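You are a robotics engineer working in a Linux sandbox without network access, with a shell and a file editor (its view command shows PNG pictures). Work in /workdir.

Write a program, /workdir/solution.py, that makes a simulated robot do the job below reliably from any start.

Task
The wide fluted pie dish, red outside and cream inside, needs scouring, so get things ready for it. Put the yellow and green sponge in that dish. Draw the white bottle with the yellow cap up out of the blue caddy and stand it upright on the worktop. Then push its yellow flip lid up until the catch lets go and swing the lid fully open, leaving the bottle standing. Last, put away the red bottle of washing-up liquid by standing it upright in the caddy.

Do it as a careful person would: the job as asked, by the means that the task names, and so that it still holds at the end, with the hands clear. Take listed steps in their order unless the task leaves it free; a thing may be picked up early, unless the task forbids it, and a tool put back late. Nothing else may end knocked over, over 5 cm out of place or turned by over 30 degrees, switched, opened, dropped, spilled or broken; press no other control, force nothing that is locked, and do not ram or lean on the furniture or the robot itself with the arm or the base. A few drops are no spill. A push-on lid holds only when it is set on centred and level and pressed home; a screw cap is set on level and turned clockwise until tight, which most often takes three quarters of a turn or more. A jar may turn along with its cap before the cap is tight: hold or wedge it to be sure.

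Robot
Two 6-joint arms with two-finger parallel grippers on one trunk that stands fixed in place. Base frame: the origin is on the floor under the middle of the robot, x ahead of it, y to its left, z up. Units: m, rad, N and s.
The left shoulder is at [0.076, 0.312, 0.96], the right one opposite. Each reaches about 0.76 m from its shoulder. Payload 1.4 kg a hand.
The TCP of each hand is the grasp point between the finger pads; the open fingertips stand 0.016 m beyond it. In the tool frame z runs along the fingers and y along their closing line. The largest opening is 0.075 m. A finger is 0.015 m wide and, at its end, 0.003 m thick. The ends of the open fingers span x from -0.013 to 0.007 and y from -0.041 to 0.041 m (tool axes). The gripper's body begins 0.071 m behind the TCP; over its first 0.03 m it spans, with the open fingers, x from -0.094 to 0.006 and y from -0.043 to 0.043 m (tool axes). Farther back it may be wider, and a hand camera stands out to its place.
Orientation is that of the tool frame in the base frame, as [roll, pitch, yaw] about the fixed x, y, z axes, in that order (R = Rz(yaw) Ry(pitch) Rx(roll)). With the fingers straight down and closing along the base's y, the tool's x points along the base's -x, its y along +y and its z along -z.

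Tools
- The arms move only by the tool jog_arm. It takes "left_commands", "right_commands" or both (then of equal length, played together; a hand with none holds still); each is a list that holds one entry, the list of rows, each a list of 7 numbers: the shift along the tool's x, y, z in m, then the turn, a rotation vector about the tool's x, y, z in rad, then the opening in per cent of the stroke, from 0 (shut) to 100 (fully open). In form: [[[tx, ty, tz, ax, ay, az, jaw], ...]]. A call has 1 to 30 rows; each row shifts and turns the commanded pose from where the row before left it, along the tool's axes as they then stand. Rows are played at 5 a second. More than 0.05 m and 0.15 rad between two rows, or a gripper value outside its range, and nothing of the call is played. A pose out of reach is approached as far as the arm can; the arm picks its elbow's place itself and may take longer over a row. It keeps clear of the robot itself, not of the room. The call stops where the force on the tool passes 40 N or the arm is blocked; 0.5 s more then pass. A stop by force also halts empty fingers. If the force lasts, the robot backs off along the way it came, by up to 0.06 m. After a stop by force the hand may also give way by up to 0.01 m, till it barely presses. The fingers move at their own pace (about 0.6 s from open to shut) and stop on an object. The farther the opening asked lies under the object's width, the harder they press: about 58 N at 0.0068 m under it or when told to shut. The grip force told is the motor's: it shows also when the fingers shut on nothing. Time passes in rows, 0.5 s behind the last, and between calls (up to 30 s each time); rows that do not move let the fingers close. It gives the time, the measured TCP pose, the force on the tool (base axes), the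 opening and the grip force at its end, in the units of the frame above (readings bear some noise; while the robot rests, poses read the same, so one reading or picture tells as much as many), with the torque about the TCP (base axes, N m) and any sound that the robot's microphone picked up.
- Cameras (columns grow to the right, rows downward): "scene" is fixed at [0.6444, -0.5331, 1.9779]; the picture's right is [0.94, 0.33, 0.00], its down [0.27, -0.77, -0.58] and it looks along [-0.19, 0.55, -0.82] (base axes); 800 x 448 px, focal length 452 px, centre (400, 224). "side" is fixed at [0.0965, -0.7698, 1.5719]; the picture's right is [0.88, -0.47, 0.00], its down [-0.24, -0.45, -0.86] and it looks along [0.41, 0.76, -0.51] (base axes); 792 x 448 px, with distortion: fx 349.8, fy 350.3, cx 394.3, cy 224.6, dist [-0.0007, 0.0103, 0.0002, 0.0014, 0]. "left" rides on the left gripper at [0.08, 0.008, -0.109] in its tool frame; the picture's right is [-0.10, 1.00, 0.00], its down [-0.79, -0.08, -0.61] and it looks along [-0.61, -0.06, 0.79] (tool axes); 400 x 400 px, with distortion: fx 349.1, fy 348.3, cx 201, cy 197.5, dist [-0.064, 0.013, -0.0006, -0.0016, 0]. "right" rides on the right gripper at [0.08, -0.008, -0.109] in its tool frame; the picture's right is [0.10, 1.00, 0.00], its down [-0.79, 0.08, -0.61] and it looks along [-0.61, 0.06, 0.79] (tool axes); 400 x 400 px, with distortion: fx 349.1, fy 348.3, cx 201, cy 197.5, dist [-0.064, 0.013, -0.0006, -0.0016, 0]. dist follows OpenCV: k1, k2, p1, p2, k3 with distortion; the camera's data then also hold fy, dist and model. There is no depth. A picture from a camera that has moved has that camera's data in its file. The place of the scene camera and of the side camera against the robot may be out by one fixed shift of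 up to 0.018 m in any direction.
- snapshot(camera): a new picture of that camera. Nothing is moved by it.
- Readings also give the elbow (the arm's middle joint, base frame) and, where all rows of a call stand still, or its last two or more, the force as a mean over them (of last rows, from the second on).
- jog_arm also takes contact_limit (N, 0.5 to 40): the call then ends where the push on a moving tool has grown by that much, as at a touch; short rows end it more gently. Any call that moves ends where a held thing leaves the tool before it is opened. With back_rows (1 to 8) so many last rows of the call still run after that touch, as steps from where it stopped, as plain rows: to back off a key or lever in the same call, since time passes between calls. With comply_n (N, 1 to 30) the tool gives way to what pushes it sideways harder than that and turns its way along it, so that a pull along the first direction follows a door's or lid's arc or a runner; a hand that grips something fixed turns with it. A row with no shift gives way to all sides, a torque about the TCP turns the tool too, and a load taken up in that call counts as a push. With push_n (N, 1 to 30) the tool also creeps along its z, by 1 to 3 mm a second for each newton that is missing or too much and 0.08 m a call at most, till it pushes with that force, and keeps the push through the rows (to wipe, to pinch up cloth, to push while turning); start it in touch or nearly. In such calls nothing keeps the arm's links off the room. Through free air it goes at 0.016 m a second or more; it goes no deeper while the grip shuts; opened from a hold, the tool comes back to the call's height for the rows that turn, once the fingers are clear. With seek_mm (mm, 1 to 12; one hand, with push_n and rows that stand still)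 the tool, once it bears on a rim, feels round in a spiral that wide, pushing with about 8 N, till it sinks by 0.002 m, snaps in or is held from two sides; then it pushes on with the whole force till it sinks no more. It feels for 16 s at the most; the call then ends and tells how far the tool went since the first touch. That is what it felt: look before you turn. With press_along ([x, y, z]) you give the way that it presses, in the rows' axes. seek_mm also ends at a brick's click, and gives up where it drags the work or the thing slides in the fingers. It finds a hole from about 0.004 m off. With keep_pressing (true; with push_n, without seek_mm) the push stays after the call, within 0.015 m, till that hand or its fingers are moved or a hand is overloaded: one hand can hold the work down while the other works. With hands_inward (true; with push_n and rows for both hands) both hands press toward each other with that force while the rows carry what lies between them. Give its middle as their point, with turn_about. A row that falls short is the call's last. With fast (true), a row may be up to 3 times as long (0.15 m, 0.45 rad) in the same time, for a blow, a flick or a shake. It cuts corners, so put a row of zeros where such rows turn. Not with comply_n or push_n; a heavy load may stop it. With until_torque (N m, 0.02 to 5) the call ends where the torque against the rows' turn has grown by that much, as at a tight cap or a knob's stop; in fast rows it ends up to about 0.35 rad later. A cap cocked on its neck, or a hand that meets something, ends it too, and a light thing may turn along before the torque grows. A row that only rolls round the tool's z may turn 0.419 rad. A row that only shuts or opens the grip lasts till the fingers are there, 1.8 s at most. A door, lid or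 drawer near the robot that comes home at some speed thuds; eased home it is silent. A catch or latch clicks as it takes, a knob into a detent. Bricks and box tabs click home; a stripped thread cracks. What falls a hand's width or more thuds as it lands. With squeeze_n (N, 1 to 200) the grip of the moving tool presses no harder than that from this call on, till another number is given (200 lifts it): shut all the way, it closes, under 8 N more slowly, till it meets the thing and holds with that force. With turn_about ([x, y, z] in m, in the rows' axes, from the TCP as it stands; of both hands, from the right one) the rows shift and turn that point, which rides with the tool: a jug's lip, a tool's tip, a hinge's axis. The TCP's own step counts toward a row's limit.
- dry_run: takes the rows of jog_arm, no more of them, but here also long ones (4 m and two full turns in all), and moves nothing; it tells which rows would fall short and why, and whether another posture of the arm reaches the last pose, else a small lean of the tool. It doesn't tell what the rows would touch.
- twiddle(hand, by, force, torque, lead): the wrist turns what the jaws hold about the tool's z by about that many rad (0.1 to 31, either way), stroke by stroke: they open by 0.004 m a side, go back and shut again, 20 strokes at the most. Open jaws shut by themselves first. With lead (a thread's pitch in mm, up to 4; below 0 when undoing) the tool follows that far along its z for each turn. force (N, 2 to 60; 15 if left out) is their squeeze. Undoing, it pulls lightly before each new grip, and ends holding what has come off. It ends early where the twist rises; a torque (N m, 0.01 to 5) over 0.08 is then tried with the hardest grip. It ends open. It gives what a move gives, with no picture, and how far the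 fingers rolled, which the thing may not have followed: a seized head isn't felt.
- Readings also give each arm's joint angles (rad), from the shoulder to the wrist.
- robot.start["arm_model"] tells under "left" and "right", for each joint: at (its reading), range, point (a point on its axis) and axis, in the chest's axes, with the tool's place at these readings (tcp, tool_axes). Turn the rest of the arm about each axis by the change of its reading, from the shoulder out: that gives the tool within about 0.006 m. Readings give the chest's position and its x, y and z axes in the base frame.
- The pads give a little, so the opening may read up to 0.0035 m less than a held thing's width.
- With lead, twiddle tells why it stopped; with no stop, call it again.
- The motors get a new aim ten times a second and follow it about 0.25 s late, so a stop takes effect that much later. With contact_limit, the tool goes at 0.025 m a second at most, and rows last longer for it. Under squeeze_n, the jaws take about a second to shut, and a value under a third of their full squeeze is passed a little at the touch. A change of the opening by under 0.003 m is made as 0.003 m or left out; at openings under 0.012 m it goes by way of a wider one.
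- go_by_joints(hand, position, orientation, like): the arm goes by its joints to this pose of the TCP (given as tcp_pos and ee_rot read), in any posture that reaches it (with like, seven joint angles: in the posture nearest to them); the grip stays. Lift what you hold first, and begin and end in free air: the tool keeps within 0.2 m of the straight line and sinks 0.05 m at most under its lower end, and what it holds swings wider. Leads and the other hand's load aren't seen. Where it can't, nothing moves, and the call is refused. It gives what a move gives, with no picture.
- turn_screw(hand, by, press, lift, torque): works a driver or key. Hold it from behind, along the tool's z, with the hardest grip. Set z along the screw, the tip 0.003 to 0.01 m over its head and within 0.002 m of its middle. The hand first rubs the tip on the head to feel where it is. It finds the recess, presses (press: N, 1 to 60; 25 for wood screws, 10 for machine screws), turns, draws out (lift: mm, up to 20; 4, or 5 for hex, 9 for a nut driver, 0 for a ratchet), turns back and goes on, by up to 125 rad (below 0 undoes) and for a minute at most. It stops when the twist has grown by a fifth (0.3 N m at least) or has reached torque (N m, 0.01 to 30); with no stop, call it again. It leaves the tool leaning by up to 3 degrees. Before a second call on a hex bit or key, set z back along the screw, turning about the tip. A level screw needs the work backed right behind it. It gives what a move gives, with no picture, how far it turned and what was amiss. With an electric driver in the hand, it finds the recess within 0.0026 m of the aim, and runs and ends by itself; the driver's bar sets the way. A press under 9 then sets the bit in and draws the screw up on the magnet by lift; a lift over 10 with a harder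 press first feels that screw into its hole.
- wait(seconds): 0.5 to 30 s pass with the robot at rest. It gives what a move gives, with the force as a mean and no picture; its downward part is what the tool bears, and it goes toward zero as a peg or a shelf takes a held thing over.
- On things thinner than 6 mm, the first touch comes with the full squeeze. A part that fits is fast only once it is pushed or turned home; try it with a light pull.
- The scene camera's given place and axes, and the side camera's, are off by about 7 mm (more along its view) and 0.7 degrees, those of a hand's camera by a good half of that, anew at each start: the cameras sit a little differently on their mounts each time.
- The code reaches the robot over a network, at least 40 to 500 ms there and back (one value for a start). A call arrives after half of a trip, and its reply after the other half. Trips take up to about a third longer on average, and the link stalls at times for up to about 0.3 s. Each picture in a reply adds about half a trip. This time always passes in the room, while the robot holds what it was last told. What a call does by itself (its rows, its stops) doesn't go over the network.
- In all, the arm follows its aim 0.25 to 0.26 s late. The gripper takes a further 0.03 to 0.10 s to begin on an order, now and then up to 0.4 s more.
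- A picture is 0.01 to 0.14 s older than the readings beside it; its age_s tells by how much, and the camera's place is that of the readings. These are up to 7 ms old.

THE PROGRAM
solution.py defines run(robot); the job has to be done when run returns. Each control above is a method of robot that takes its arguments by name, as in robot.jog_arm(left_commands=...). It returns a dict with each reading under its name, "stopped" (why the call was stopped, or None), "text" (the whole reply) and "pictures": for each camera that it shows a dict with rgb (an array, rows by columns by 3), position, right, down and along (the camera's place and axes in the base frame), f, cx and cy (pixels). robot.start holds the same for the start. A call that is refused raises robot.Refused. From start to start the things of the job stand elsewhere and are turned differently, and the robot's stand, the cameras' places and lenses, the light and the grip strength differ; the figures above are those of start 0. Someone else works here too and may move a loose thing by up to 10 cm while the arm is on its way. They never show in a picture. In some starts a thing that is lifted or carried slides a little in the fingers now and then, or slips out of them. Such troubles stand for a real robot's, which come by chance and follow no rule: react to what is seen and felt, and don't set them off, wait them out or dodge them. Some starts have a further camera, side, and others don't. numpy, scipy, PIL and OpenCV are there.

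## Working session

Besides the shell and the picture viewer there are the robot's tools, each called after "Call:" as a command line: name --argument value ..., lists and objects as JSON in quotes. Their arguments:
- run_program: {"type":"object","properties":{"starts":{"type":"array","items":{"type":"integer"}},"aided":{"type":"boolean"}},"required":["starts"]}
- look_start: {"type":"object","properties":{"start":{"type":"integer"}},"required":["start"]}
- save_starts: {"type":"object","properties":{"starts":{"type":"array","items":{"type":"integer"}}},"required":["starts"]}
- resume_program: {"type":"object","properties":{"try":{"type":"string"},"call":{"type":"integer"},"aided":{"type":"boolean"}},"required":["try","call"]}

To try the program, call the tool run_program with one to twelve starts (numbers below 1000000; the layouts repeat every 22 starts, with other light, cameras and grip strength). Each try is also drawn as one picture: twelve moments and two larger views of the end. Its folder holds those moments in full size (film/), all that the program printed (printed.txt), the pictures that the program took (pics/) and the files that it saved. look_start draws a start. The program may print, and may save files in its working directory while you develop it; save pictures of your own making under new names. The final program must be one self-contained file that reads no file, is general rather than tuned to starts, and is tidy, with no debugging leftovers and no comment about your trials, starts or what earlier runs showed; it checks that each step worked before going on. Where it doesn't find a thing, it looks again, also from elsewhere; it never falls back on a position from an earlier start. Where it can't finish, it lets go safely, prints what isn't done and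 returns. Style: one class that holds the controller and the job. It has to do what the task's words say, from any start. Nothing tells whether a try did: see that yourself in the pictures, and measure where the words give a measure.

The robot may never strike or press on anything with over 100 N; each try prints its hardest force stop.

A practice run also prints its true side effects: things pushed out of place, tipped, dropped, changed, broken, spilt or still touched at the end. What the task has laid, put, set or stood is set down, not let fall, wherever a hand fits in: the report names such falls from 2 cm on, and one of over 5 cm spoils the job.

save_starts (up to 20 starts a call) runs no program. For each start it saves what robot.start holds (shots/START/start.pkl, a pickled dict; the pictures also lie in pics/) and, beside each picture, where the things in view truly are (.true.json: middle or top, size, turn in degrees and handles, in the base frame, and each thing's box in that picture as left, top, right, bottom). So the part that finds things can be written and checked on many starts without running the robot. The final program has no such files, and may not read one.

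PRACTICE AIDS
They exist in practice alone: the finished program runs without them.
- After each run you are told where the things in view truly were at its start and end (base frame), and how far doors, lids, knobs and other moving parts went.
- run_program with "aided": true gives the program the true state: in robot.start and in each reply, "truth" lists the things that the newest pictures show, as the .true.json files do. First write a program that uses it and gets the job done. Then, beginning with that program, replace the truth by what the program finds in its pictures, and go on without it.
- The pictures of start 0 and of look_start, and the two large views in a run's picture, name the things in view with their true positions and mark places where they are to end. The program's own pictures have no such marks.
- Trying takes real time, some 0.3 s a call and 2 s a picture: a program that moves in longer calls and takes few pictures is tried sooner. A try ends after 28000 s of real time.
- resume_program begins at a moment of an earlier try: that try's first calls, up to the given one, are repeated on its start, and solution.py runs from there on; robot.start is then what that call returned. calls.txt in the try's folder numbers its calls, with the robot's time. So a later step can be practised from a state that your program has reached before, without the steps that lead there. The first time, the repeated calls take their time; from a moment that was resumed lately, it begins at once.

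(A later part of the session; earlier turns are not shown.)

```bash
cd /workdir && cat src/z2_look.py src/z3_plan.py
```

```text
    # ---- looking

    def picture(self, camera):
        return self.robot.snapshot(camera=camera)['pictures'][camera]

    def calibrate(self, hand, picture):
        """Find how the hand's camera sits on its mount from where it shows the open fingertips. Tells if that worked."""
        pose, view = self.pose(hand), make_view(picture)
        view.position, view.axes = (view.position - pose[:3, 3]) @ pose[:3, :3], view.axes @ pose[:3, :3]
        tips, steps = [piece('dark', FINGERTIP), piece('dark', FINGERTIP * MIRROR)], np.arange(-0.009, 0.0091, 0.0015)
        _, state = search(view, tips, np.zeros((1, 6)), mesh(steps, steps, steps) @ view.axes, 0.0015)
        state, support = fit(view, tips, state, np.zeros(6), [0.006] * 3 + [0.008] * 3)
        if support > 0.5:
            self.arms[hand].mount = state
        return support > 0.5

    def hand_view(self, hand):
        view, pose = make_view(self.picture(hand)), self.pose(hand)
        mend = pose @ np.linalg.inv(pose @ frame_of(self.arms[hand].mount))
        view.position, view.axes = carried(mend, view.position[None])[0], view.axes @ mend[:3, :3].T
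        for other in BASE:
            finger, shift = FINGER + [0, (self.gap(other) - STROKE) / 2, 0], self.shift(hand) - self.shift(other)
            for part in (finger, finger * MIRROR, PALM):
                points = carried(self.pose(other), part) + shift[:3]
                if other == hand or ((points - view.position) @ view.axes[2]).min() > 0.01:
                    hide(view, points)
        view.clear = cv2.erode(view.clear, np.ones((5, 5), np.uint8))
        return view

    def shift(self, hand):
        """What to add to a state to have it in terms of one arm's readings."""
        return np.r_[self.arms[hand].offset, 0, 0, 0]

    def known(self, hand, name):
        return self.things[name] + self.shift(hand)

    def held_state(self, hand):
        """State of the held thing, going by the arm's readings."""
        pose = self.pose(hand) @ np.linalg.inv(self.arms[hand].grip)
        return np.r_[state_of(pose)[:4], np.cross(UP, pose[:3, 2])[:2]] - self.shift(hand)

    def put(self, name, state):
        """Take a thing as resting on whatever is under this state."""
        self.things[name] = np.r_[state[:4], 0, 0]
        self.things[name][2] = TOP + SITES[self.site_of(name)].floor

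    def site_of(self, name):
        """What a thing stands on."""
        x, y, _ = abs(carried(np.linalg.inv(frame_of(self.things['caddy'])), self.things[name][None, :3])[0])
        if x < 0.18 and y < 0.13:
            return 'caddy'
        return 'dish' if distance(self.things[name], self.things['dish']) < 0.12 else 'worktop'

    def thing(self, name):
        return posture(name, self.tilts[name], self.lid)

    def screened(self, view, name, wholly=False):
        """The view without the bottles that may hide a thing; wholly, without all that may be taken for a bottle."""
        view, own = SimpleNamespace(**{**vars(view), 'clear': view.clear.copy()}), self.things.get(name)
        states = {other: state for other, state in self.things.items() if other not in self.unsure}
        states.update({arm.holds: self.held_state(hand) for hand, arm in self.arms.items() if arm.holds})
        for other, state in states.items():
            behind = name in BOTTLES and own is not None and distance(own, view.position) < distance(state, view.position)
            if other != name and (other in BOTTLES and not behind or wholly and other != 'caddy'):
                for block in self.thing(other).blocks:
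                    hide(view, placed(state, around(block, view.error)))
        return view

    def recognise(self, view, name, thorough):
        """A thing's state and tilt in a picture, or None. If it doesn't show where it was, a thorough search tries
        farther off, and with the thing tipped over."""
        guess, rest = self.things.get(name), self.screened(view, name, name in BOTTLES)
        if guess is None:
            found = [(find(rest, self.thing(name), np.array([EDGE + 0.27, -0.05, TOP, -np.pi / 2, 0, 0]), 0.65), 0)]
        else:
            found = [(find(view, self.thing(name), guess), self.tilts[name])]
            if thorough and (found[0][0] is None or distance(found[0][0], guess) > 0.03):
                found += [(find(rest, posture(name, tilt, self.lid), guess, 0.26), tilt) for tilt in [0, *THINGS[name].tilts]]
        return max([(state, tilt) for state, tilt in found if state is not None], default=None,
                   key=lambda one: coverage(view, posture(name, one[1], self.lid).shape, one[0]) * (0.8 if one[1] else 1))

    def survey(self, at_rest=False):
        """Look for changes with the scene camera. Gives the farthest that anything is off its expected place."""
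        view = make_view(self.picture('scene'))
        disc = ring(1, 1, 0, count=12) @ view.axes
        for hand, arm in self.arms.items():
            for centre, radius in zip(*arm_balls(hand, self.joints(hand), self.gap(hand))):
                hide(view, centre - arm.offset + (radius + 0.008) * disc)
        held = {arm.holds: hand for hand, arm in self.arms.items()}
        names = sorted(BOTTLES, key=lambda name: distance(self.things.get(name, view.position), view.position))
        return max(self.follow(held[name], view) if name in held else self.check(name, view, at_rest)
                   for name in [*names, 'caddy', 'dish', 'sponge'])

    def check(self, name, view, at_rest):
        """Bring a thing up to date with the scene camera's view, and give how far it has moved. If that shows it as
        before, it stays as it is known, since a hand's camera may have seen it better."""
        view, thing, before = self.screened(view, name), self.thing(name), self.shown.get(name)
        due = at_rest and (name in self.unsure or in_sight(view, thing.shape, self.things[name]) > 0.5)
        found = self.recognise(view, name, due)
        if found and (before is None or found[1] != before[1] or has_moved(view, thing, before[0], found[0])):
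            way = distance(self.things.get(name, found[0]), found[0])
            self.shown[name], self.things[name], self.tilts[name] = found, found[0].copy(), found[1]
            self.unsure.discard(name)
            return way
        if before and due and not found:
            self.doubt(name)
        return 0.0

    def doubt(self, name):
        """Take a thing's place as unknown until any camera shows it."""
        self.unsure.add(name)
        self.shown.pop(name, None)

    def follow(self, hand, view):
        """Keep track of the held thing, and give how far off the scene camera shows it. Only the red bottle shows
        well enough in the hand to correct the arm's offset by it, and only across the line of sight."""
        arm, name, state = self.arms[hand], self.arms[hand].holds, self.held_state(hand)
        seen = find(view, self.thing(name), state, 0.05) if name == 'red bottle' else None
        across = unit(np.cross(UP, state[:3] - view.position))
        off = 0.0 if seen is None else np.clip((state - seen)[:3] @ across, -0.02, 0.02)
        arm.offset = arm.offset + off * across
        self.put(name, self.held_state(hand))
        return abs(off)

    def look_for(self, name):
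        """Search the worktop for a thing with the hands' cameras, beginning toward where it was."""
        last = self.things.get(name, np.array([EDGE + 0.1, -0.2]))
        looks = [(hand, inward * angle * DEG) for hand, inward in (('right', 1), ('left', -1)) for angle in (0, 25, 50)]
        for hand, heading in sorted(looks, key=lambda look: distance(BASE[look[0]] + 0.45 * level(look[1]), last)):
            self.travel(hand, facing(hand, 0.26, 0.16, 60 * DEG, heading))
            view = self.hand_view(hand)
            view.position, view.error = view.position - self.arms[hand].offset, 0.025
            found = self.recognise(self.screened(view, name), name, True)
            if found:
                self.things[name], self.tilts[name] = found
                self.unsure.discard(name)
            self.park(hand)
            if found:
                return
        self.doubt(name)
        raise RuntimeError(f'the {name} is nowhere to be seen')

    def take_stock(self):
        """With the hands out of the way, find where everything is."""
        self.survey(at_rest=True)
        for name in sorted(self.unsure):
            self.look_for(name)
        for name in ('sponge', *BOTTLES):
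            self.put(name, self.things[name])
        if self.border is None:
            self.border = min(state[1] for state in self.things.values()) - 0.14

    def register(self):
        """Tie the scene camera to the arms by a look at a bottle from above, where nothing is in the way."""
        self.survey(at_rest=True)
        hand, name = ('right', 'red bottle') if 'red bottle' in self.things else ('left', 'white bottle')
        if name in self.unsure:
            self.look_for(name)
        cap = self.things[name][:3] + THINGS[name].height * UP
        heading = np.arctan2(*(cap - BASE[hand])[[1, 0]])
        self.travel(hand, reaching(cap, pointing(heading, 45 * DEG), (-0.02, 0, 0.12)))
        self.sight(hand, name, 0.08)
        self.park(hand)
        self.arms[OTHER[hand]].offset = self.usual_offset = self.arms[hand].offset * [1, 1, 0]

    def sight(self, hand, name, reach, height=None):
        """Look at a thing with a hand's camera and correct that arm's offset by it, as far as that is plausible, and
        the thing's state by the rest. Gives by how much the thing's state has changed for that arm."""
        arm, thing, guess, view = self.arms[hand], self.thing(name), self.known(hand, name), self.hand_view(hand)
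        any_lid = name == 'white bottle' and self.lid_pushes > 0 and not thing.tilt
        shapes = [white_bottle(angle) for angle in LID_ANGLES] if any_lid else [thing.shape]
        yaws = thing.yaws if reach > 0.03 and (name == 'sponge' or thing.tilt) else [0]
        state, support = locate(view, shapes, thing.height, guess, yaws, reach)
        if support < 0.3 or np.linalg.norm((state - guess)[:3]) > 1.5 * reach + 0.01:
            self.unsure.add(name)
            raise RuntimeError(f'the {hand} camera does not show the {name} where it should be')
        self.unsure.discard(name)
        if any_lid:
            self.lid = lid_angle(view, state)
        arm.lean = np.r_[state[4:], 0]
        state[:3] += np.cross(arm.lean, UP) * ((height or thing.height) - thing.height)
        arm.offset = arm.offset + (state - guess)[:3]
        if self.usual_offset is not None:
            arm.offset = np.clip(arm.offset, self.usual_offset - DRIFT, self.usual_offset + DRIFT)
        self.things[name] = np.r_[state[:4], 0, 0] - self.shift(hand)
        return (state - guess)[:4]
    # ---- planning; a world maps the things' names to their states, or to stacks of states that they may come to have

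    def blocks(self, hand, world, without=None):
        """What an arm has to keep clear of on the worktop."""
        found = [(state, block) for name, state in world.items() if name != without for block in self.thing(name).blocks]
        if self.border is not None:
            found.append((np.array([EDGE + 1, self.border - 1, 0, 0, 0, 0]), [0.97, 1, 0.001, 0.09, 0, 0]))
        return [(state + self.shift(hand), block) for state, block in found]

    def margin(self, hand, joints, opening, blocks, weight=0.0, first=0):
        """How clear the arm is of the blocks, of its joints' ends and, from its first ball on, of the furniture."""
        centres, radii = arm_balls(hand, joints, opening)
        centres = centres - self.arms[hand].offset * UP
        aims = joints - yielding(hand, joints, -weight * UP) if weight else joints
        return np.min([room(centres, radii, blocks), 0.15 * slack(aims),
                       room(centres[..., first:, :], radii[first:], FURNITURE)], 0)

    def load_margin(self, hand, thing, poses, blocks):
        return room(carried(poses, thing.hull) - self.arms[hand].offset * UP, 0.0, blocks)

    def handling_margins(self, hand, thing, blocks, pose, laden):
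        """Margins of the open hand on its way to or from a pose on a thing, and of poses in which it carries that."""
        empty = np.stack([backed(pose, way) for way in (0, 0.045, 0.1)])
        return [*self.margin(hand, inverse(hand, empty), STROKE, blocks, 0, FINGERS),
                *self.margin(hand, inverse(hand, laden), thing.width, blocks, thing.weight, FINGERS)]

    def lid_margins(self, world, choice):
        left, right = (world['white bottle'] + self.shift(hand) for hand in ('left', 'right'))
        holds = inverse('left', np.stack([backed(holding(left, choice), way) for way in (0, 0.06, 0.125)]))
        touches = [([0, -0.085, 0.21], 0.0), ([0, -0.02, 0.26], 0.0), lid_arc(0.0), lid_arc(165 * DEG)]
        flips = inverse('right', np.stack([touching(right, choice, *touch) for touch in touches]))
        centres, radii = arm_balls('left', holds[0], STROKE)
        return [*self.margin('left', holds, STROKE, self.blocks('left', world, 'white bottle')),
                *self.margin('right', flips, 0.0, self.blocks('right', world, 'white bottle')),
                *apart(arm_balls('right', flips, 0.0), (centres + (right - left)[..., None, :3], radii))]

    def origin(self, hand, world, site):
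        return world.get(site, np.array([0, 0, TOP, 0, 0, 0])) + self.shift(hand)

    def rate_legs(self, legs, choices):
        """Margins and dislike of choices for carrying things leg by leg; a leg is (thing, hand, site)."""
        world, sites, margins, dislike = dict(self.things), {}, [], 0
        for (name, hand, site), choice in zip(legs, np.split(choices, len(legs), 1)):
            thing, state = self.thing(name), world[name] + self.shift(hand)
            blocks, grip = self.blocks(hand, world, name), self.arms[hand].grip
            if sites or self.arms[hand].holds != name:
                pose, lift = grip_on(thing, state, choice[:, :4]), SITES[sites.get(name, self.site_of(name))].lift
                laden = np.stack([shifted(pose, part * lift * UP) for part in (0.5, 1)])
                margins += self.handling_margins(hand, thing, blocks, pose, laden)
                grip = held_as(thing, state, choice[:, :4])
            hover, end = landing(name, site, self.origin(hand, world, site), grip, choice[:, 4:])
            descent = np.linspace(hover, end, 4)
            margins += self.handling_margins(hand, thing, blocks, end @ grip, descent @ grip)
            margins += [*self.load_margin(hand, thing, descent, blocks)]
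            world[name], sites[name] = state_of(end) - self.shift(hand), site
            if site == 'worktop':
                margins.append(self.load_margin(hand, thing, end, solid(blocks)) - 0.02)
                if name == 'white bottle':
                    margins += self.lid_margins(world, np.tile(np.mean(LID_CHOICES, 1), (len(choice), 1)))
            _, _, roll, off, x, y, lean, short, _ = choice.T
            dislike = dislike + (roll / 0.35) ** 2 + (off / 0.05) ** 2 + (lean / 0.7) ** 2 + short
            dislike = dislike + {'dish': (x * x + y * y) / 0.06 ** 2, 'caddy': (x / 0.15) ** 2}.get(site, 0)
        return margins, dislike

    def rate_raising(self, hand, name, choices):
        """Margins and dislike of choices for standing a tipped bottle up."""
        thing, upright, blocks = self.thing(name), posture(name), self.blocks(hand, self.things, name)
        steps = [raising(thing, self.known(hand, name), choices, part) for part in np.linspace(0, 1, 5)]
        owns, tools = map(np.array, zip(*steps))
        balls = carried(np.linalg.inv(owns) @ tools, HAND_BALLS[:, :3]) + TOP * UP
        margins = [*self.handling_margins(hand, posture(name), blocks, tools[0], tools[1:3]),
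                   *self.handling_margins(hand, posture(name), blocks, tools[-1], tools[3:]),
                   *room(balls, HAND_BALLS[:, 3], [(np.zeros(4), block) for block in upright.blocks]),
                   self.load_margin(hand, upright, owns[-1], blocks) + 0.01, owns[-1, :, 0, 3] - EDGE - 0.035]
        _, _, _, swing, drag = choices.T
        pivot = np.linalg.norm(Rotation.from_matrix((np.linalg.inv(tools[0]) @ owns[0] @ np.linalg.inv(owns[-1]) @ tools[-1])[:, :3, :3]).as_rotvec(), axis=1)
        return margins, (pivot / 2) ** 2 + swing ** 2 + (drag / 0.08) ** 2

    def choose(self, rate, bounds):
        """The choice with the most room and the least dislike, with its cost and its least margin."""
        def cost(choices):
            margins, dislike = rate(choices)
            return crowding(np.array(margins)).sum(0) + dislike

        choice, least = minimise(cost, bounds, self.random, rounds=2 * len(bounds) + 4)
        return SimpleNamespace(choice=choice, cost=least, margin=np.min(rate(choice[None])[0]))

    def plan(self, *legs):
        bounds = [bound for name, _, site in legs for bound in [HEADINGS, *THINGS[name].grips, *SITES[site].bounds, HEADINGS]]
        plan = self.choose(lambda choices: self.rate_legs(legs, choices), bounds)
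        plan.legs = legs
        return plan

    def best_plan(self, name, site, aside=()):
        """Plan to bring a thing to a site: straight, or else after setting it or another thing down elsewhere."""
        plans = [self.plan((name, hand, site)) for hand in BASE]
        if max(plan.margin for plan in plans) < 0.012:
            plans += [self.plan((first, hand, 'worktop'), (name, then, site))
                      for first in (name, *aside) for hand in BASE for then in BASE]
        plan = min(plans, key=lambda plan: plan.cost + 0.7 * len(plan.legs))
        if plan.margin < 0:
            raise RuntimeError(f'there is no room to move the {name}')
        return plan
```

```bash
cd /workdir && cat src/z4_steps.py; cat dev.py; cat tools/show.sh; cat tools/devsol.sh
```

```text
    # ---- handling

    def close_in(self, hand, name, pose_on, near=0.045, height=None):
        """Bring the open hand to a pose on a thing, which pose_on gives from its state, looking again on the way."""
        arm = self.arms[hand]

        def wanted():
            pose = pose_on(self.known(hand, name))
            ahead = unit(np.cross(pose[:3, 1], UP))
            return frame(pose[:3, 3], turn(ahead * (arm.lean @ ahead)) @ pose[:3, :3])

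        arm.lean = np.zeros(3)
        self.travel(hand, backed(wanted(), near + 0.05))
        if self.survey() > 0.025:
            raise RuntimeError('something has been moved')
        change = self.sight(hand, name, 0.06, height)
        if np.linalg.norm(change[:2]) > 0.06 or abs(change[3]) > 25 * DEG:
            raise RuntimeError(f'the {name} is not as it was expected')
        for _ in range(3):
            self.line(hand, backed(wanted(), near))
            if np.linalg.norm(self.sight(hand, name, 0.025, height)[:3]) < 0.008:
                break
        self.line(hand, wanted(), 0.012, np.zeros(3))
        if np.linalg.norm(self.miss(hand)[:2]) > 0.012:
            raise RuntimeError(f'the {hand} hand does not get to the {name}')

    def shut_on(self, hand, name, width, squeeze):
        self.doubt(name)
        self.jaws(hand, 0, squeeze)
        if abs(self.gap(hand) - width) > 0.3 * width:
            raise RuntimeError(f'the {hand} hand has missed the {name}')

    def pick_up(self, plan):
        name, hand, _ = plan.legs[0]
        arm, thing, choice = self.arms[hand], self.thing(name), plan.choice[:4]
        if name == 'sponge':
            choice[0] = nearest(choice[0], self.things[name][3])
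        self.close_in(hand, name, lambda state: grip_on(thing, state, choice))
        self.shut_on(hand, name, thing.width, thing.squeeze)
        start, state = self.target(hand), self.known(hand, name)
        arm.holds, arm.grip = name, held_as(thing, state, choice) @ np.linalg.inv(grip_on(thing, state, choice)) @ start
        arm.spot = carried(np.linalg.inv(arm.grip), thing.middle * UP[None])[0]
        self.bear(hand, thing.weight)
        self.line(hand, shifted(start, 0.025 * UP), 0.005, -thing.weight * UP)
        self.learn(hand)
        self.line(hand, shifted(start, SITES[self.site_of(name)].lift * UP), 0.015)

    def set_down(self, legs):
        """Carry what is held to the first leg's site and stand it there."""
        name, hand, site = legs[0]
        arm = self.arms[hand]
        self.survey()
        for _ in range(3):
            plan = self.plan(*legs)
            if plan.margin < -0.003:
                raise RuntimeError(f'there is no room to set the {name} down')
            hover, end = landing(name, site, self.origin(hand, self.things, site), arm.grip, plan.choice[4:9])
            self.travel(hand, hover @ arm.grip)
            if self.survey() < 0.008:
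                break
        self.settle(hand, 0.004)
        for pose in straight(hover, end, 6)[[1, 4]]:
            self.line(hand, pose @ arm.grip, 0.012, arm.force)
            if self.miss(hand)[2] > 0.025:
                self.line(hand, hover @ arm.grip, 0.015, arm.force)
                raise RuntimeError(f'the {name} has met something on its way down')
        self.lower(hand, end @ arm.grip)
        self.let_go(hand)

    def lower(self, hand, pose):
        """Ease the hand down to a pose and a little beyond, and hand the load over to what it has met."""
        self.line(hand, shifted(pose, -0.015 * UP), 0.006, 0.6 * self.arms[hand].force)
        self.line(hand, shifted(self.target(hand), self.miss(hand) * UP), 0.006, np.zeros(3))

    def let_go(self, hand):
        """Open the hand, draw it back, look whether what it had has stayed there, and park it."""
        arm, name, had = self.arms[hand], self.arms[hand].holds, self.grips(hand)
        if name:
            self.put(name, self.held_state(hand))
        arm.holds = arm.grip = None
        self.bear(hand, 0.0)
        self.jaws(hand, STROKE)
        if self.target(hand)[0, 3] > EDGE - 0.04:
            ways = np.linspace(0, 0.09, 7)
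            poses = backed(self.target(hand), ways[:, None])
            margins = self.margin(hand, inverse(hand, poses), STROKE, self.blocks(hand, self.things), 0, FINGERS)
            self.line(hand, poses[np.argmax(np.minimum(margins, 0.02) + 0.1 * ways)], 0.015)
        if had:
            self.attempt(lambda: self.sight(hand, name, 0.025))
        self.park(hand)

    def bring(self, name, site, aside=()):
        """Take a thing one leg further on its way to a site."""
        plan = self.best_plan(name, site, aside)
        self.legs = plan.legs
        self.pick_up(plan)
        self.set_down(plan.legs)

    def stand_up(self, name):
        """Take a tipped bottle lightly by its cap and raise it onto its foot."""
        plans = {hand: self.choose(lambda choices: self.rate_raising(hand, name, choices), RAISING_CHOICES) for hand in BASE}
        hand, plan = min(plans.items(), key=lambda item: item[1].cost)
        if plan.margin < -0.003:
            raise RuntimeError(f'there is no room to stand the {name} up')
        thing = self.thing(name)
        plan.choice[0] = nearest(plan.choice[0], self.things[name][3] + np.pi / 2)
        self.close_in(hand, name, lambda state: raising(thing, state, plan.choice, 0)[1])
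        self.shut_on(hand, name, thing.width, 15)
        self.arms[hand].spot = np.array(thing.spot)
        steps = [raising(thing, self.known(hand, name), plan.choice, part) for part in np.linspace(0, 1, 25)]
        goals = inverse(hand, np.array([tool for _, tool in steps]))
        self.play(hand, goals[1:5], -0.45 * thing.weight * UP)
        self.play(hand, goals[5:], np.zeros(3))
        self.things[name], self.tilts[name] = state_of(steps[-1][0]) - self.shift(hand), 0
        self.let_go(hand)

    # ---- the flip lid

    def lid_is_open(self):
        return self.lid_swung and self.lid > 135 * DEG

    def open_lid(self):
        """Hold the white bottle with the left hand, and pop its lid and swing it open with the right fingertips."""
        name = 'white bottle'
        plan = self.choose(lambda choices: (self.lid_margins(self.things, choices), lid_dislike(choices)), LID_CHOICES)
        if plan.margin < 0.003:
            return self.bring(name, 'worktop', ['red bottle'])

        def touch(*point_and_pitch):
            self.things[name][3] = np.arctan2(-self.pose('left')[0, 1], self.pose('left')[1, 1])
            return touching(self.known('right', name), plan.choice, *point_and_pitch)

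        self.close_in('left', name, lambda state: holding(state, plan.choice), 0.075, plan.choice[0])
        self.shut_on('left', name, 0.046, THINGS[name].squeeze)
        self.jaws('right', 0)
        self.arms['right'].spot = np.array(NAIL)
        self.travel('right', touch([0, -0.085, 0.21]))
        self.sight('right', name, 0.05)
        for _ in range(5):
            if self.lid_is_open():
                break
            if self.lid < 15 * DEG:
                self.pop_lid(touch)
            else:
                self.swing_lid(touch)
            self.line('right', touch([0, -0.055, 0.21]))
            self.sight('right', name, 0.012)
        self.line('right', touch([0, -0.085, 0.22]))
        self.park('right')
        self.jaws('right', STROKE)
        self.let_go('left')

    def pop_lid(self, touch):
        """Set the fingertips against the collar under the tab and push up, harder and harder, until they come free."""
        for _ in range(3):
            self.line('right', touch([0, -0.033, 0.199]), 0.012)
            self.settle('right', 0.002)
            if np.linalg.norm(self.sight('right', 'white bottle', 0.012)[:3]) < 0.004:
                break
        arm, ahead, push = self.arms['right'], self.target('right')[:3, 2], 12 if self.lid_pushes else 9.5
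        self.line('right', touch([0, -0.019, 0.199]), 0.005, -1.5 * ahead)
        self.lid_pushes += 1
        goals = [inverse('right', touch([0, -0.018, 0.204]))] * 20
        self.attempt(lambda: self.play('right', goals, -push * UP - (1.5 + 0.2 * push) * ahead))
        arm.goal, arm.force = self.joints('right'), np.zeros(3)
        self.line('right', shifted(self.pose('right'), -0.035 * ahead), force=np.zeros(3))

    def swing_lid(self, touch):
        """Reach under the raised lid and follow its arc to a little past its stop."""
        angles = np.linspace(np.clip(self.lid - 25 * DEG, 8 * DEG, 25 * DEG), 165 * DEG, 18)
        point, pitch = lid_arc(angles[0])
        self.line('right', touch(point - [0, 0.012, 0], pitch), 0.01)
        self.play('right', [inverse('right', touch(*lid_arc(angle))) for angle in angles], np.zeros(3))
        self.lid_swung = True
        self.line('right', touch([0, 0.01, 0.255], 25 * DEG), 0.012)
        self.line('right', touch([0, -0.04, 0.24]))

    # ---- the job

    def get_ready(self):
        calibrated = {hand: self.calibrate(hand, self.robot.start['pictures'][hand]) for hand in BASE}
        for hand in BASE:
            self.line(hand, frame([EDGE - 0.09, self.pose(hand)[1, 3], 1.0], pointing(0.0, 80 * DEG)))
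            if not calibrated[hand]:
                self.swing(hand, inverse(hand, facing(hand)), inverse(hand, facing(hand, 0.26, 0.34, -10 * DEG)))
                self.calibrate(hand, self.picture(hand))
            self.swing(hand, inverse(hand, facing(hand)))

    def steps_left(self):
        """The steps that are not known to be done, each with its action."""
        sure = set(THINGS) - self.unsure if len(self.things) == len(THINGS) else ()
        sites = {name: self.site_of(name) for name in sure}
        steps = [
            ('stand the white bottle up again', lambda: self.stand_up('white bottle'), not self.tilts['white bottle']),
            ('stand the red bottle up again', lambda: self.stand_up('red bottle'), not self.tilts['red bottle']),
            ('put the sponge in the dish', lambda: self.bring('sponge', 'dish', ['red bottle']),
             sites.get('sponge') == 'dish' and distance(self.things['sponge'], self.things['dish']) < 0.065),
            ('stand the white bottle on the worktop', lambda: self.bring('white bottle', 'worktop', ['red bottle']),
             sites.get('white bottle') == 'worktop'),
            ('open the flip lid', self.open_lid, self.lid_is_open()),
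            ('stand the red bottle in the caddy', lambda: self.bring('red bottle', 'caddy'),
             sites.get('red bottle') == 'caddy')]
        return [(text, action) for text, action, done in steps if not done]

    def work(self):
        """See how things stand and do the first step that is left, until none is."""
        if self.usual_offset is None:
            self.register()
        self.take_stock()
        for _ in range(10):
            steps = self.steps_left()
            if not steps:
                return
            text, action = steps[0]
            print('Next:', text)
            action()
            self.take_stock()

    def recover(self, failures):
        """After a mishap, draw back the empty hands and set down what is still held: where it was to go; if that
        fails, anywhere on the worktop; and if that fails too, right where it is."""
        for hand in ('right', 'left'):
            if not self.grips(hand):
                self.relax(hand)
                self.forget(hand)
                self.let_go(hand)
        for hand, arm in self.arms.items():
            if arm.holds and failures < 3:
                self.attempt(lambda: self.line(hand, shifted(self.target(hand), 0.02 * UP)))
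                self.set_down([(arm.holds, hand, 'worktop')] if failures else self.legs)
            elif arm.holds:
                height = (self.target(hand) @ np.linalg.inv(arm.grip))[2, 3] - arm.offset[2] - TOP
                self.attempt(lambda: self.lower(hand, shifted(self.target(hand), -height * UP)))
                self.let_go(hand)

    def attempt(self, action):
        """Run an action; tells if it went through."""
        try:
            action()
        except (RuntimeError, self.robot.Refused) as trouble:
            print('Trouble:', trouble)
            return False
        return True

    def run(self):
        self.attempt(self.get_ready)
        for _ in range(15):
            if self.attempt(self.work) or not any(self.attempt(lambda: self.recover(count)) for count in range(5)):
                break
        steps = [text for text, _ in self.steps_left()]
        print('Not done: ' + '; '.join(steps) if steps else 'The job is done.')


def run(robot):
    Job(robot).run()
import sys,os,pickle,time,copy,glob,traceback
sys.path[:0]=['/workdir','/workdir/tools']
import job
from job import *
from dims import states
np.set_printoptions(precision=4,suppress=True,linewidth=220)
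import builtins
LOG=[]
def print(*a): LOG.append(' '.join(map(str,a)))
def say(*a): print(*a); builtins.print(*a)
job.print=say
KEY=dict(white='white bottle',red='red bottle')
LIMIT=6
def mm(v): return '('+','.join(f'{x*1e3:.0f}' for x in v)+')'
def st(s): return f'({s[0]:.3f},{s[1]:.3f},{s[2]:.3f},{np.degrees(s[3]):.0f})'
class Spy:
    def __init__(s,r): s.r=r; s.start=r.start; s.Refused=r.Refused; s.n=0; s.truth={}; s.T={}; s.log=[]; s.busy=lambda:(); s.note(r.start)
    def note(s,rep):
        t=rep.get('truth')
        if t:
            for x in (t['things'] if isinstance(t,dict) else t):
                o=s.truth.get(x['name'])
                if o and 'centre' in x and x['name'] in('pie dish','carry caddy','sponge','cream cleaner','washing-up liquid') and np.linalg.norm(np.subtract(x['centre'],o['centre']))>0.008 and x['name'] not in s.busy(): say(f'  [{s.n}] MOVED',x['name'],mm(np.subtract(x['centre'],o['centre'])),x.get('tilt'))
                s.truth[x['name']]=x
            s.T={KEY.get(k,k):v for k,v in states(list(s.truth.values())).items()}
        if rep.get('stopped'): say('  !!stopped',s.n,rep['stopped'])
        for k in rep:
            if any(w in k for w in('reach','sound','hear','short','clear')): print('  !!',s.n,k,rep[k])
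        s.log.append((s.n,{k:v for k,v in rep.items() if k!='pictures'}))
        return rep
    def __getattr__(s,n):
        def f(**k):
            rep=getattr(s.r,n)(**k); s.n+=1; return s.note(rep)
        return f
class Dev(Job):
    def __init__(s,robot,resume=None):
        super().__init__(Spy(robot)); s.saved={}; s.resumed=bool(resume); s.robot.busy=lambda:[{'red bottle':'washing-up liquid','white bottle':'cream cleaner'}.get(n,n) for n in s.unsure]
        if resume:
            run,k=resume; old=pickle.load(open(glob.glob(f'/workdir/runs/{run}*')[0]+'/states.pkl','rb'))[k]
            rd=old.pop('reading')|s.reading; arms=old.pop('arms')
            for h in arms: s.arms[h].__dict__.update(arms[h].__dict__)
            s.__dict__.update(old); s.reading=rd; s.robot.n=k; s.resumed=True
            if 'shown' not in old: s.shown={n:(v.copy(),0) for n,v in s.things.items() if n not in s.unsure}
            if s.usual_offset is None and old.get('registered'): s.usual_offset=s.arms['right'].offset*[1,1,0]
    def keep(s):
        d={k:v for k,v in s.__dict__.items() if k not in('robot','saved')}; d['reading']=d['reading']|{'pictures':{}}
        s.saved[s.robot.n]=copy.deepcopy(d)
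    def where(s):
        return '>'.join(f.name for f in traceback.extract_stack() if f.filename.endswith('job.py') and f.name not in('run','<lambda>','play','bring','attempt','work','<genexpr>'))
    def recover(s,*a):
        s.troubles=getattr(s,'troubles',0)+1
        if s.troubles>LIMIT: raise SystemExit('too many troubles')
        super().recover(*a)
    def get_ready(s):
        if not s.resumed: super().get_ready()
    def calibrate(s,h,p):
        r=super().calibrate(h,p); print('  calib',h,r,mm(s.arms[h].mount)); return r
    def play(s,h,*a,**k):
        try: super().play(h,*a,**k)
        finally:
            A=s.arms[h]; P=s.pose(h); G=s.target(h); z=P[:3,2]
            print(f"[{s.robot.n}] {s.reading['time']:.1f} {h[0].upper()} {s.where()} p={mm(P[:3,3])} hp={np.degrees(np.arctan2(z[1],z[0])):.0f},{np.degrees(np.arcsin(-z[2])):.0f} e={mm((P-G)[:3,3])} {np.degrees(np.linalg.norm(turn_between(P,G))):.1f}d aim={mm((A.aim-P)[:3,3])} w={A.model[12]:.1f} gap={s.gap(h)*1e3:.1f}")
            s.keep()
    def jaws(s,h,*a):
        super().jaws(h,*a); print(f"[{s.robot.n}] {s.reading['time']:.1f} {h[0].upper()} jaws {a} gap={s.gap(h)*1e3:.1f} force={s.reading[h+'_grasp_force']} e={mm(s.miss(h))}"); s.keep()
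    def look_for(s,n):
        say(f'[{s.robot.n}] look_for',n); super().look_for(n); print(f'[{s.robot.n}] found',st(s.things[n]),s.tilts[n],'true',st(s.robot.T.get(n,np.zeros(4)))); s.keep()
    def survey(s,*a,**k):
        r=super().survey(*a,**k); T=s.robot.T
        print(f'[{s.robot.n}] survey {r*1e3:.0f}','unsure',sorted(s.unsure),*[f"{n[0]}{st(v)}"+(f'/{s.tilts[n]}' if s.tilts[n] else '')+(mm((v-T[n])[:2]) if n in T else '') for n,v in s.things.items()])
        if T: print('      TRUE',*[f"{n[0]}{st(v)}" for n,v in T.items()],'tilts',[(n[:5],x.get('tilt')) for n,x in s.robot.truth.items() if x.get('tilt')],'lid',s.robot.truth.get('cream cleaner flip lid',{}).get('now'))
        s.keep(); return r
    def sight(s,h,n,*reach):
        old=job.locate; got=[]
        def loc(*a): r=old(*a); got.append(r); return r
        job.locate=loc
        try: return super().sight(h,n,*reach)
        finally:
            job.locate=old; T=s.robot.T; s.keep()
            if got: print(f'[{s.robot.n}] sight',h[0].upper(),n,st(got[0][0]),f'reach {reach[0]} lean {np.degrees(got[0][0][4:]).round(1)} sup {got[0][1]:.2f}',(f"lid {np.degrees(s.lid):.0f}/{s.robot.truth.get('cream cleaner flip lid',{}).get('now')}" if n[0]=='w' and s.lid_pushes else ''),'offset',mm(s.arms[h].offset),('vs true '+mm((got[0][0]-T[n])[:3])+f' {np.degrees(wrap(got[0][0][3]-T[n][3],np.pi)):.0f}') if n in T else '')
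    def follow(s,h,v):
        r=super().follow(h,v)
        if s.arms[h].holds=='red bottle': print(f'  follow off {r*1e3:.0f} offset',mm(s.arms[h].offset))
        return r
    def plan(s,*legs):
        p=super().plan(*legs)
        if any(a.holds for a in s.arms.values()): print('  replan',legs,p.choice.round(3),f'margin {p.margin*1e3:.0f} cost {p.cost:.2f}')
        return p
    def choose(s,rate,b):
        p=super().choose(rate,b)
        if len(b) in(3,5): print('  choice',p.choice.round(3),f'margin {p.margin*1e3:.0f}')
        return p
    def best_plan(s,*a):
        p=super().best_plan(*a); print('  plan',p.legs,p.choice.round(3),f'margin {p.margin*1e3:.0f} cost {p.cost:.2f}'); return p
def go(robot,resume=None,cls=Dev):
    j=cls(robot,resume)
    try: j.run()
    except SystemExit as e: say(e)
    finally: open('log.txt','w').write('\n'.join(LOG)); LOG.clear(); pickle.dump(j.saved,open('states.pkl','wb')); pickle.dump(j.robot.log,open('log.pkl','wb'))
#!/bin/bash
# show.sh RUN LO HI : printed lines between two call numbers
awk -v lo=$2 -v hi=$3 'match($0,/^\[[0-9]+\]/){n=substr($0,2,RLENGTH-2)+0} n>=lo&&n<=hi' $(ls /workdir/runs/$1/log.txt /workdir/runs/$1*/log.txt /workdir/runs/$1*/printed.txt 2>/dev/null | sort -t/ -k5 -s | head -1) | cut -c1-${4:-200}
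#!/bin/bash
# usage: devsol.sh [RUN CALL]
cd /workdir; python3 tools/build.py
R=None; [ -n "$1" ] && R="('$1',$2)"
printf "import sys\nsys.path.insert(0,'/workdir')\nimport dev\ndef run(robot): dev.go(robot,$R)\n" > solution.py
```

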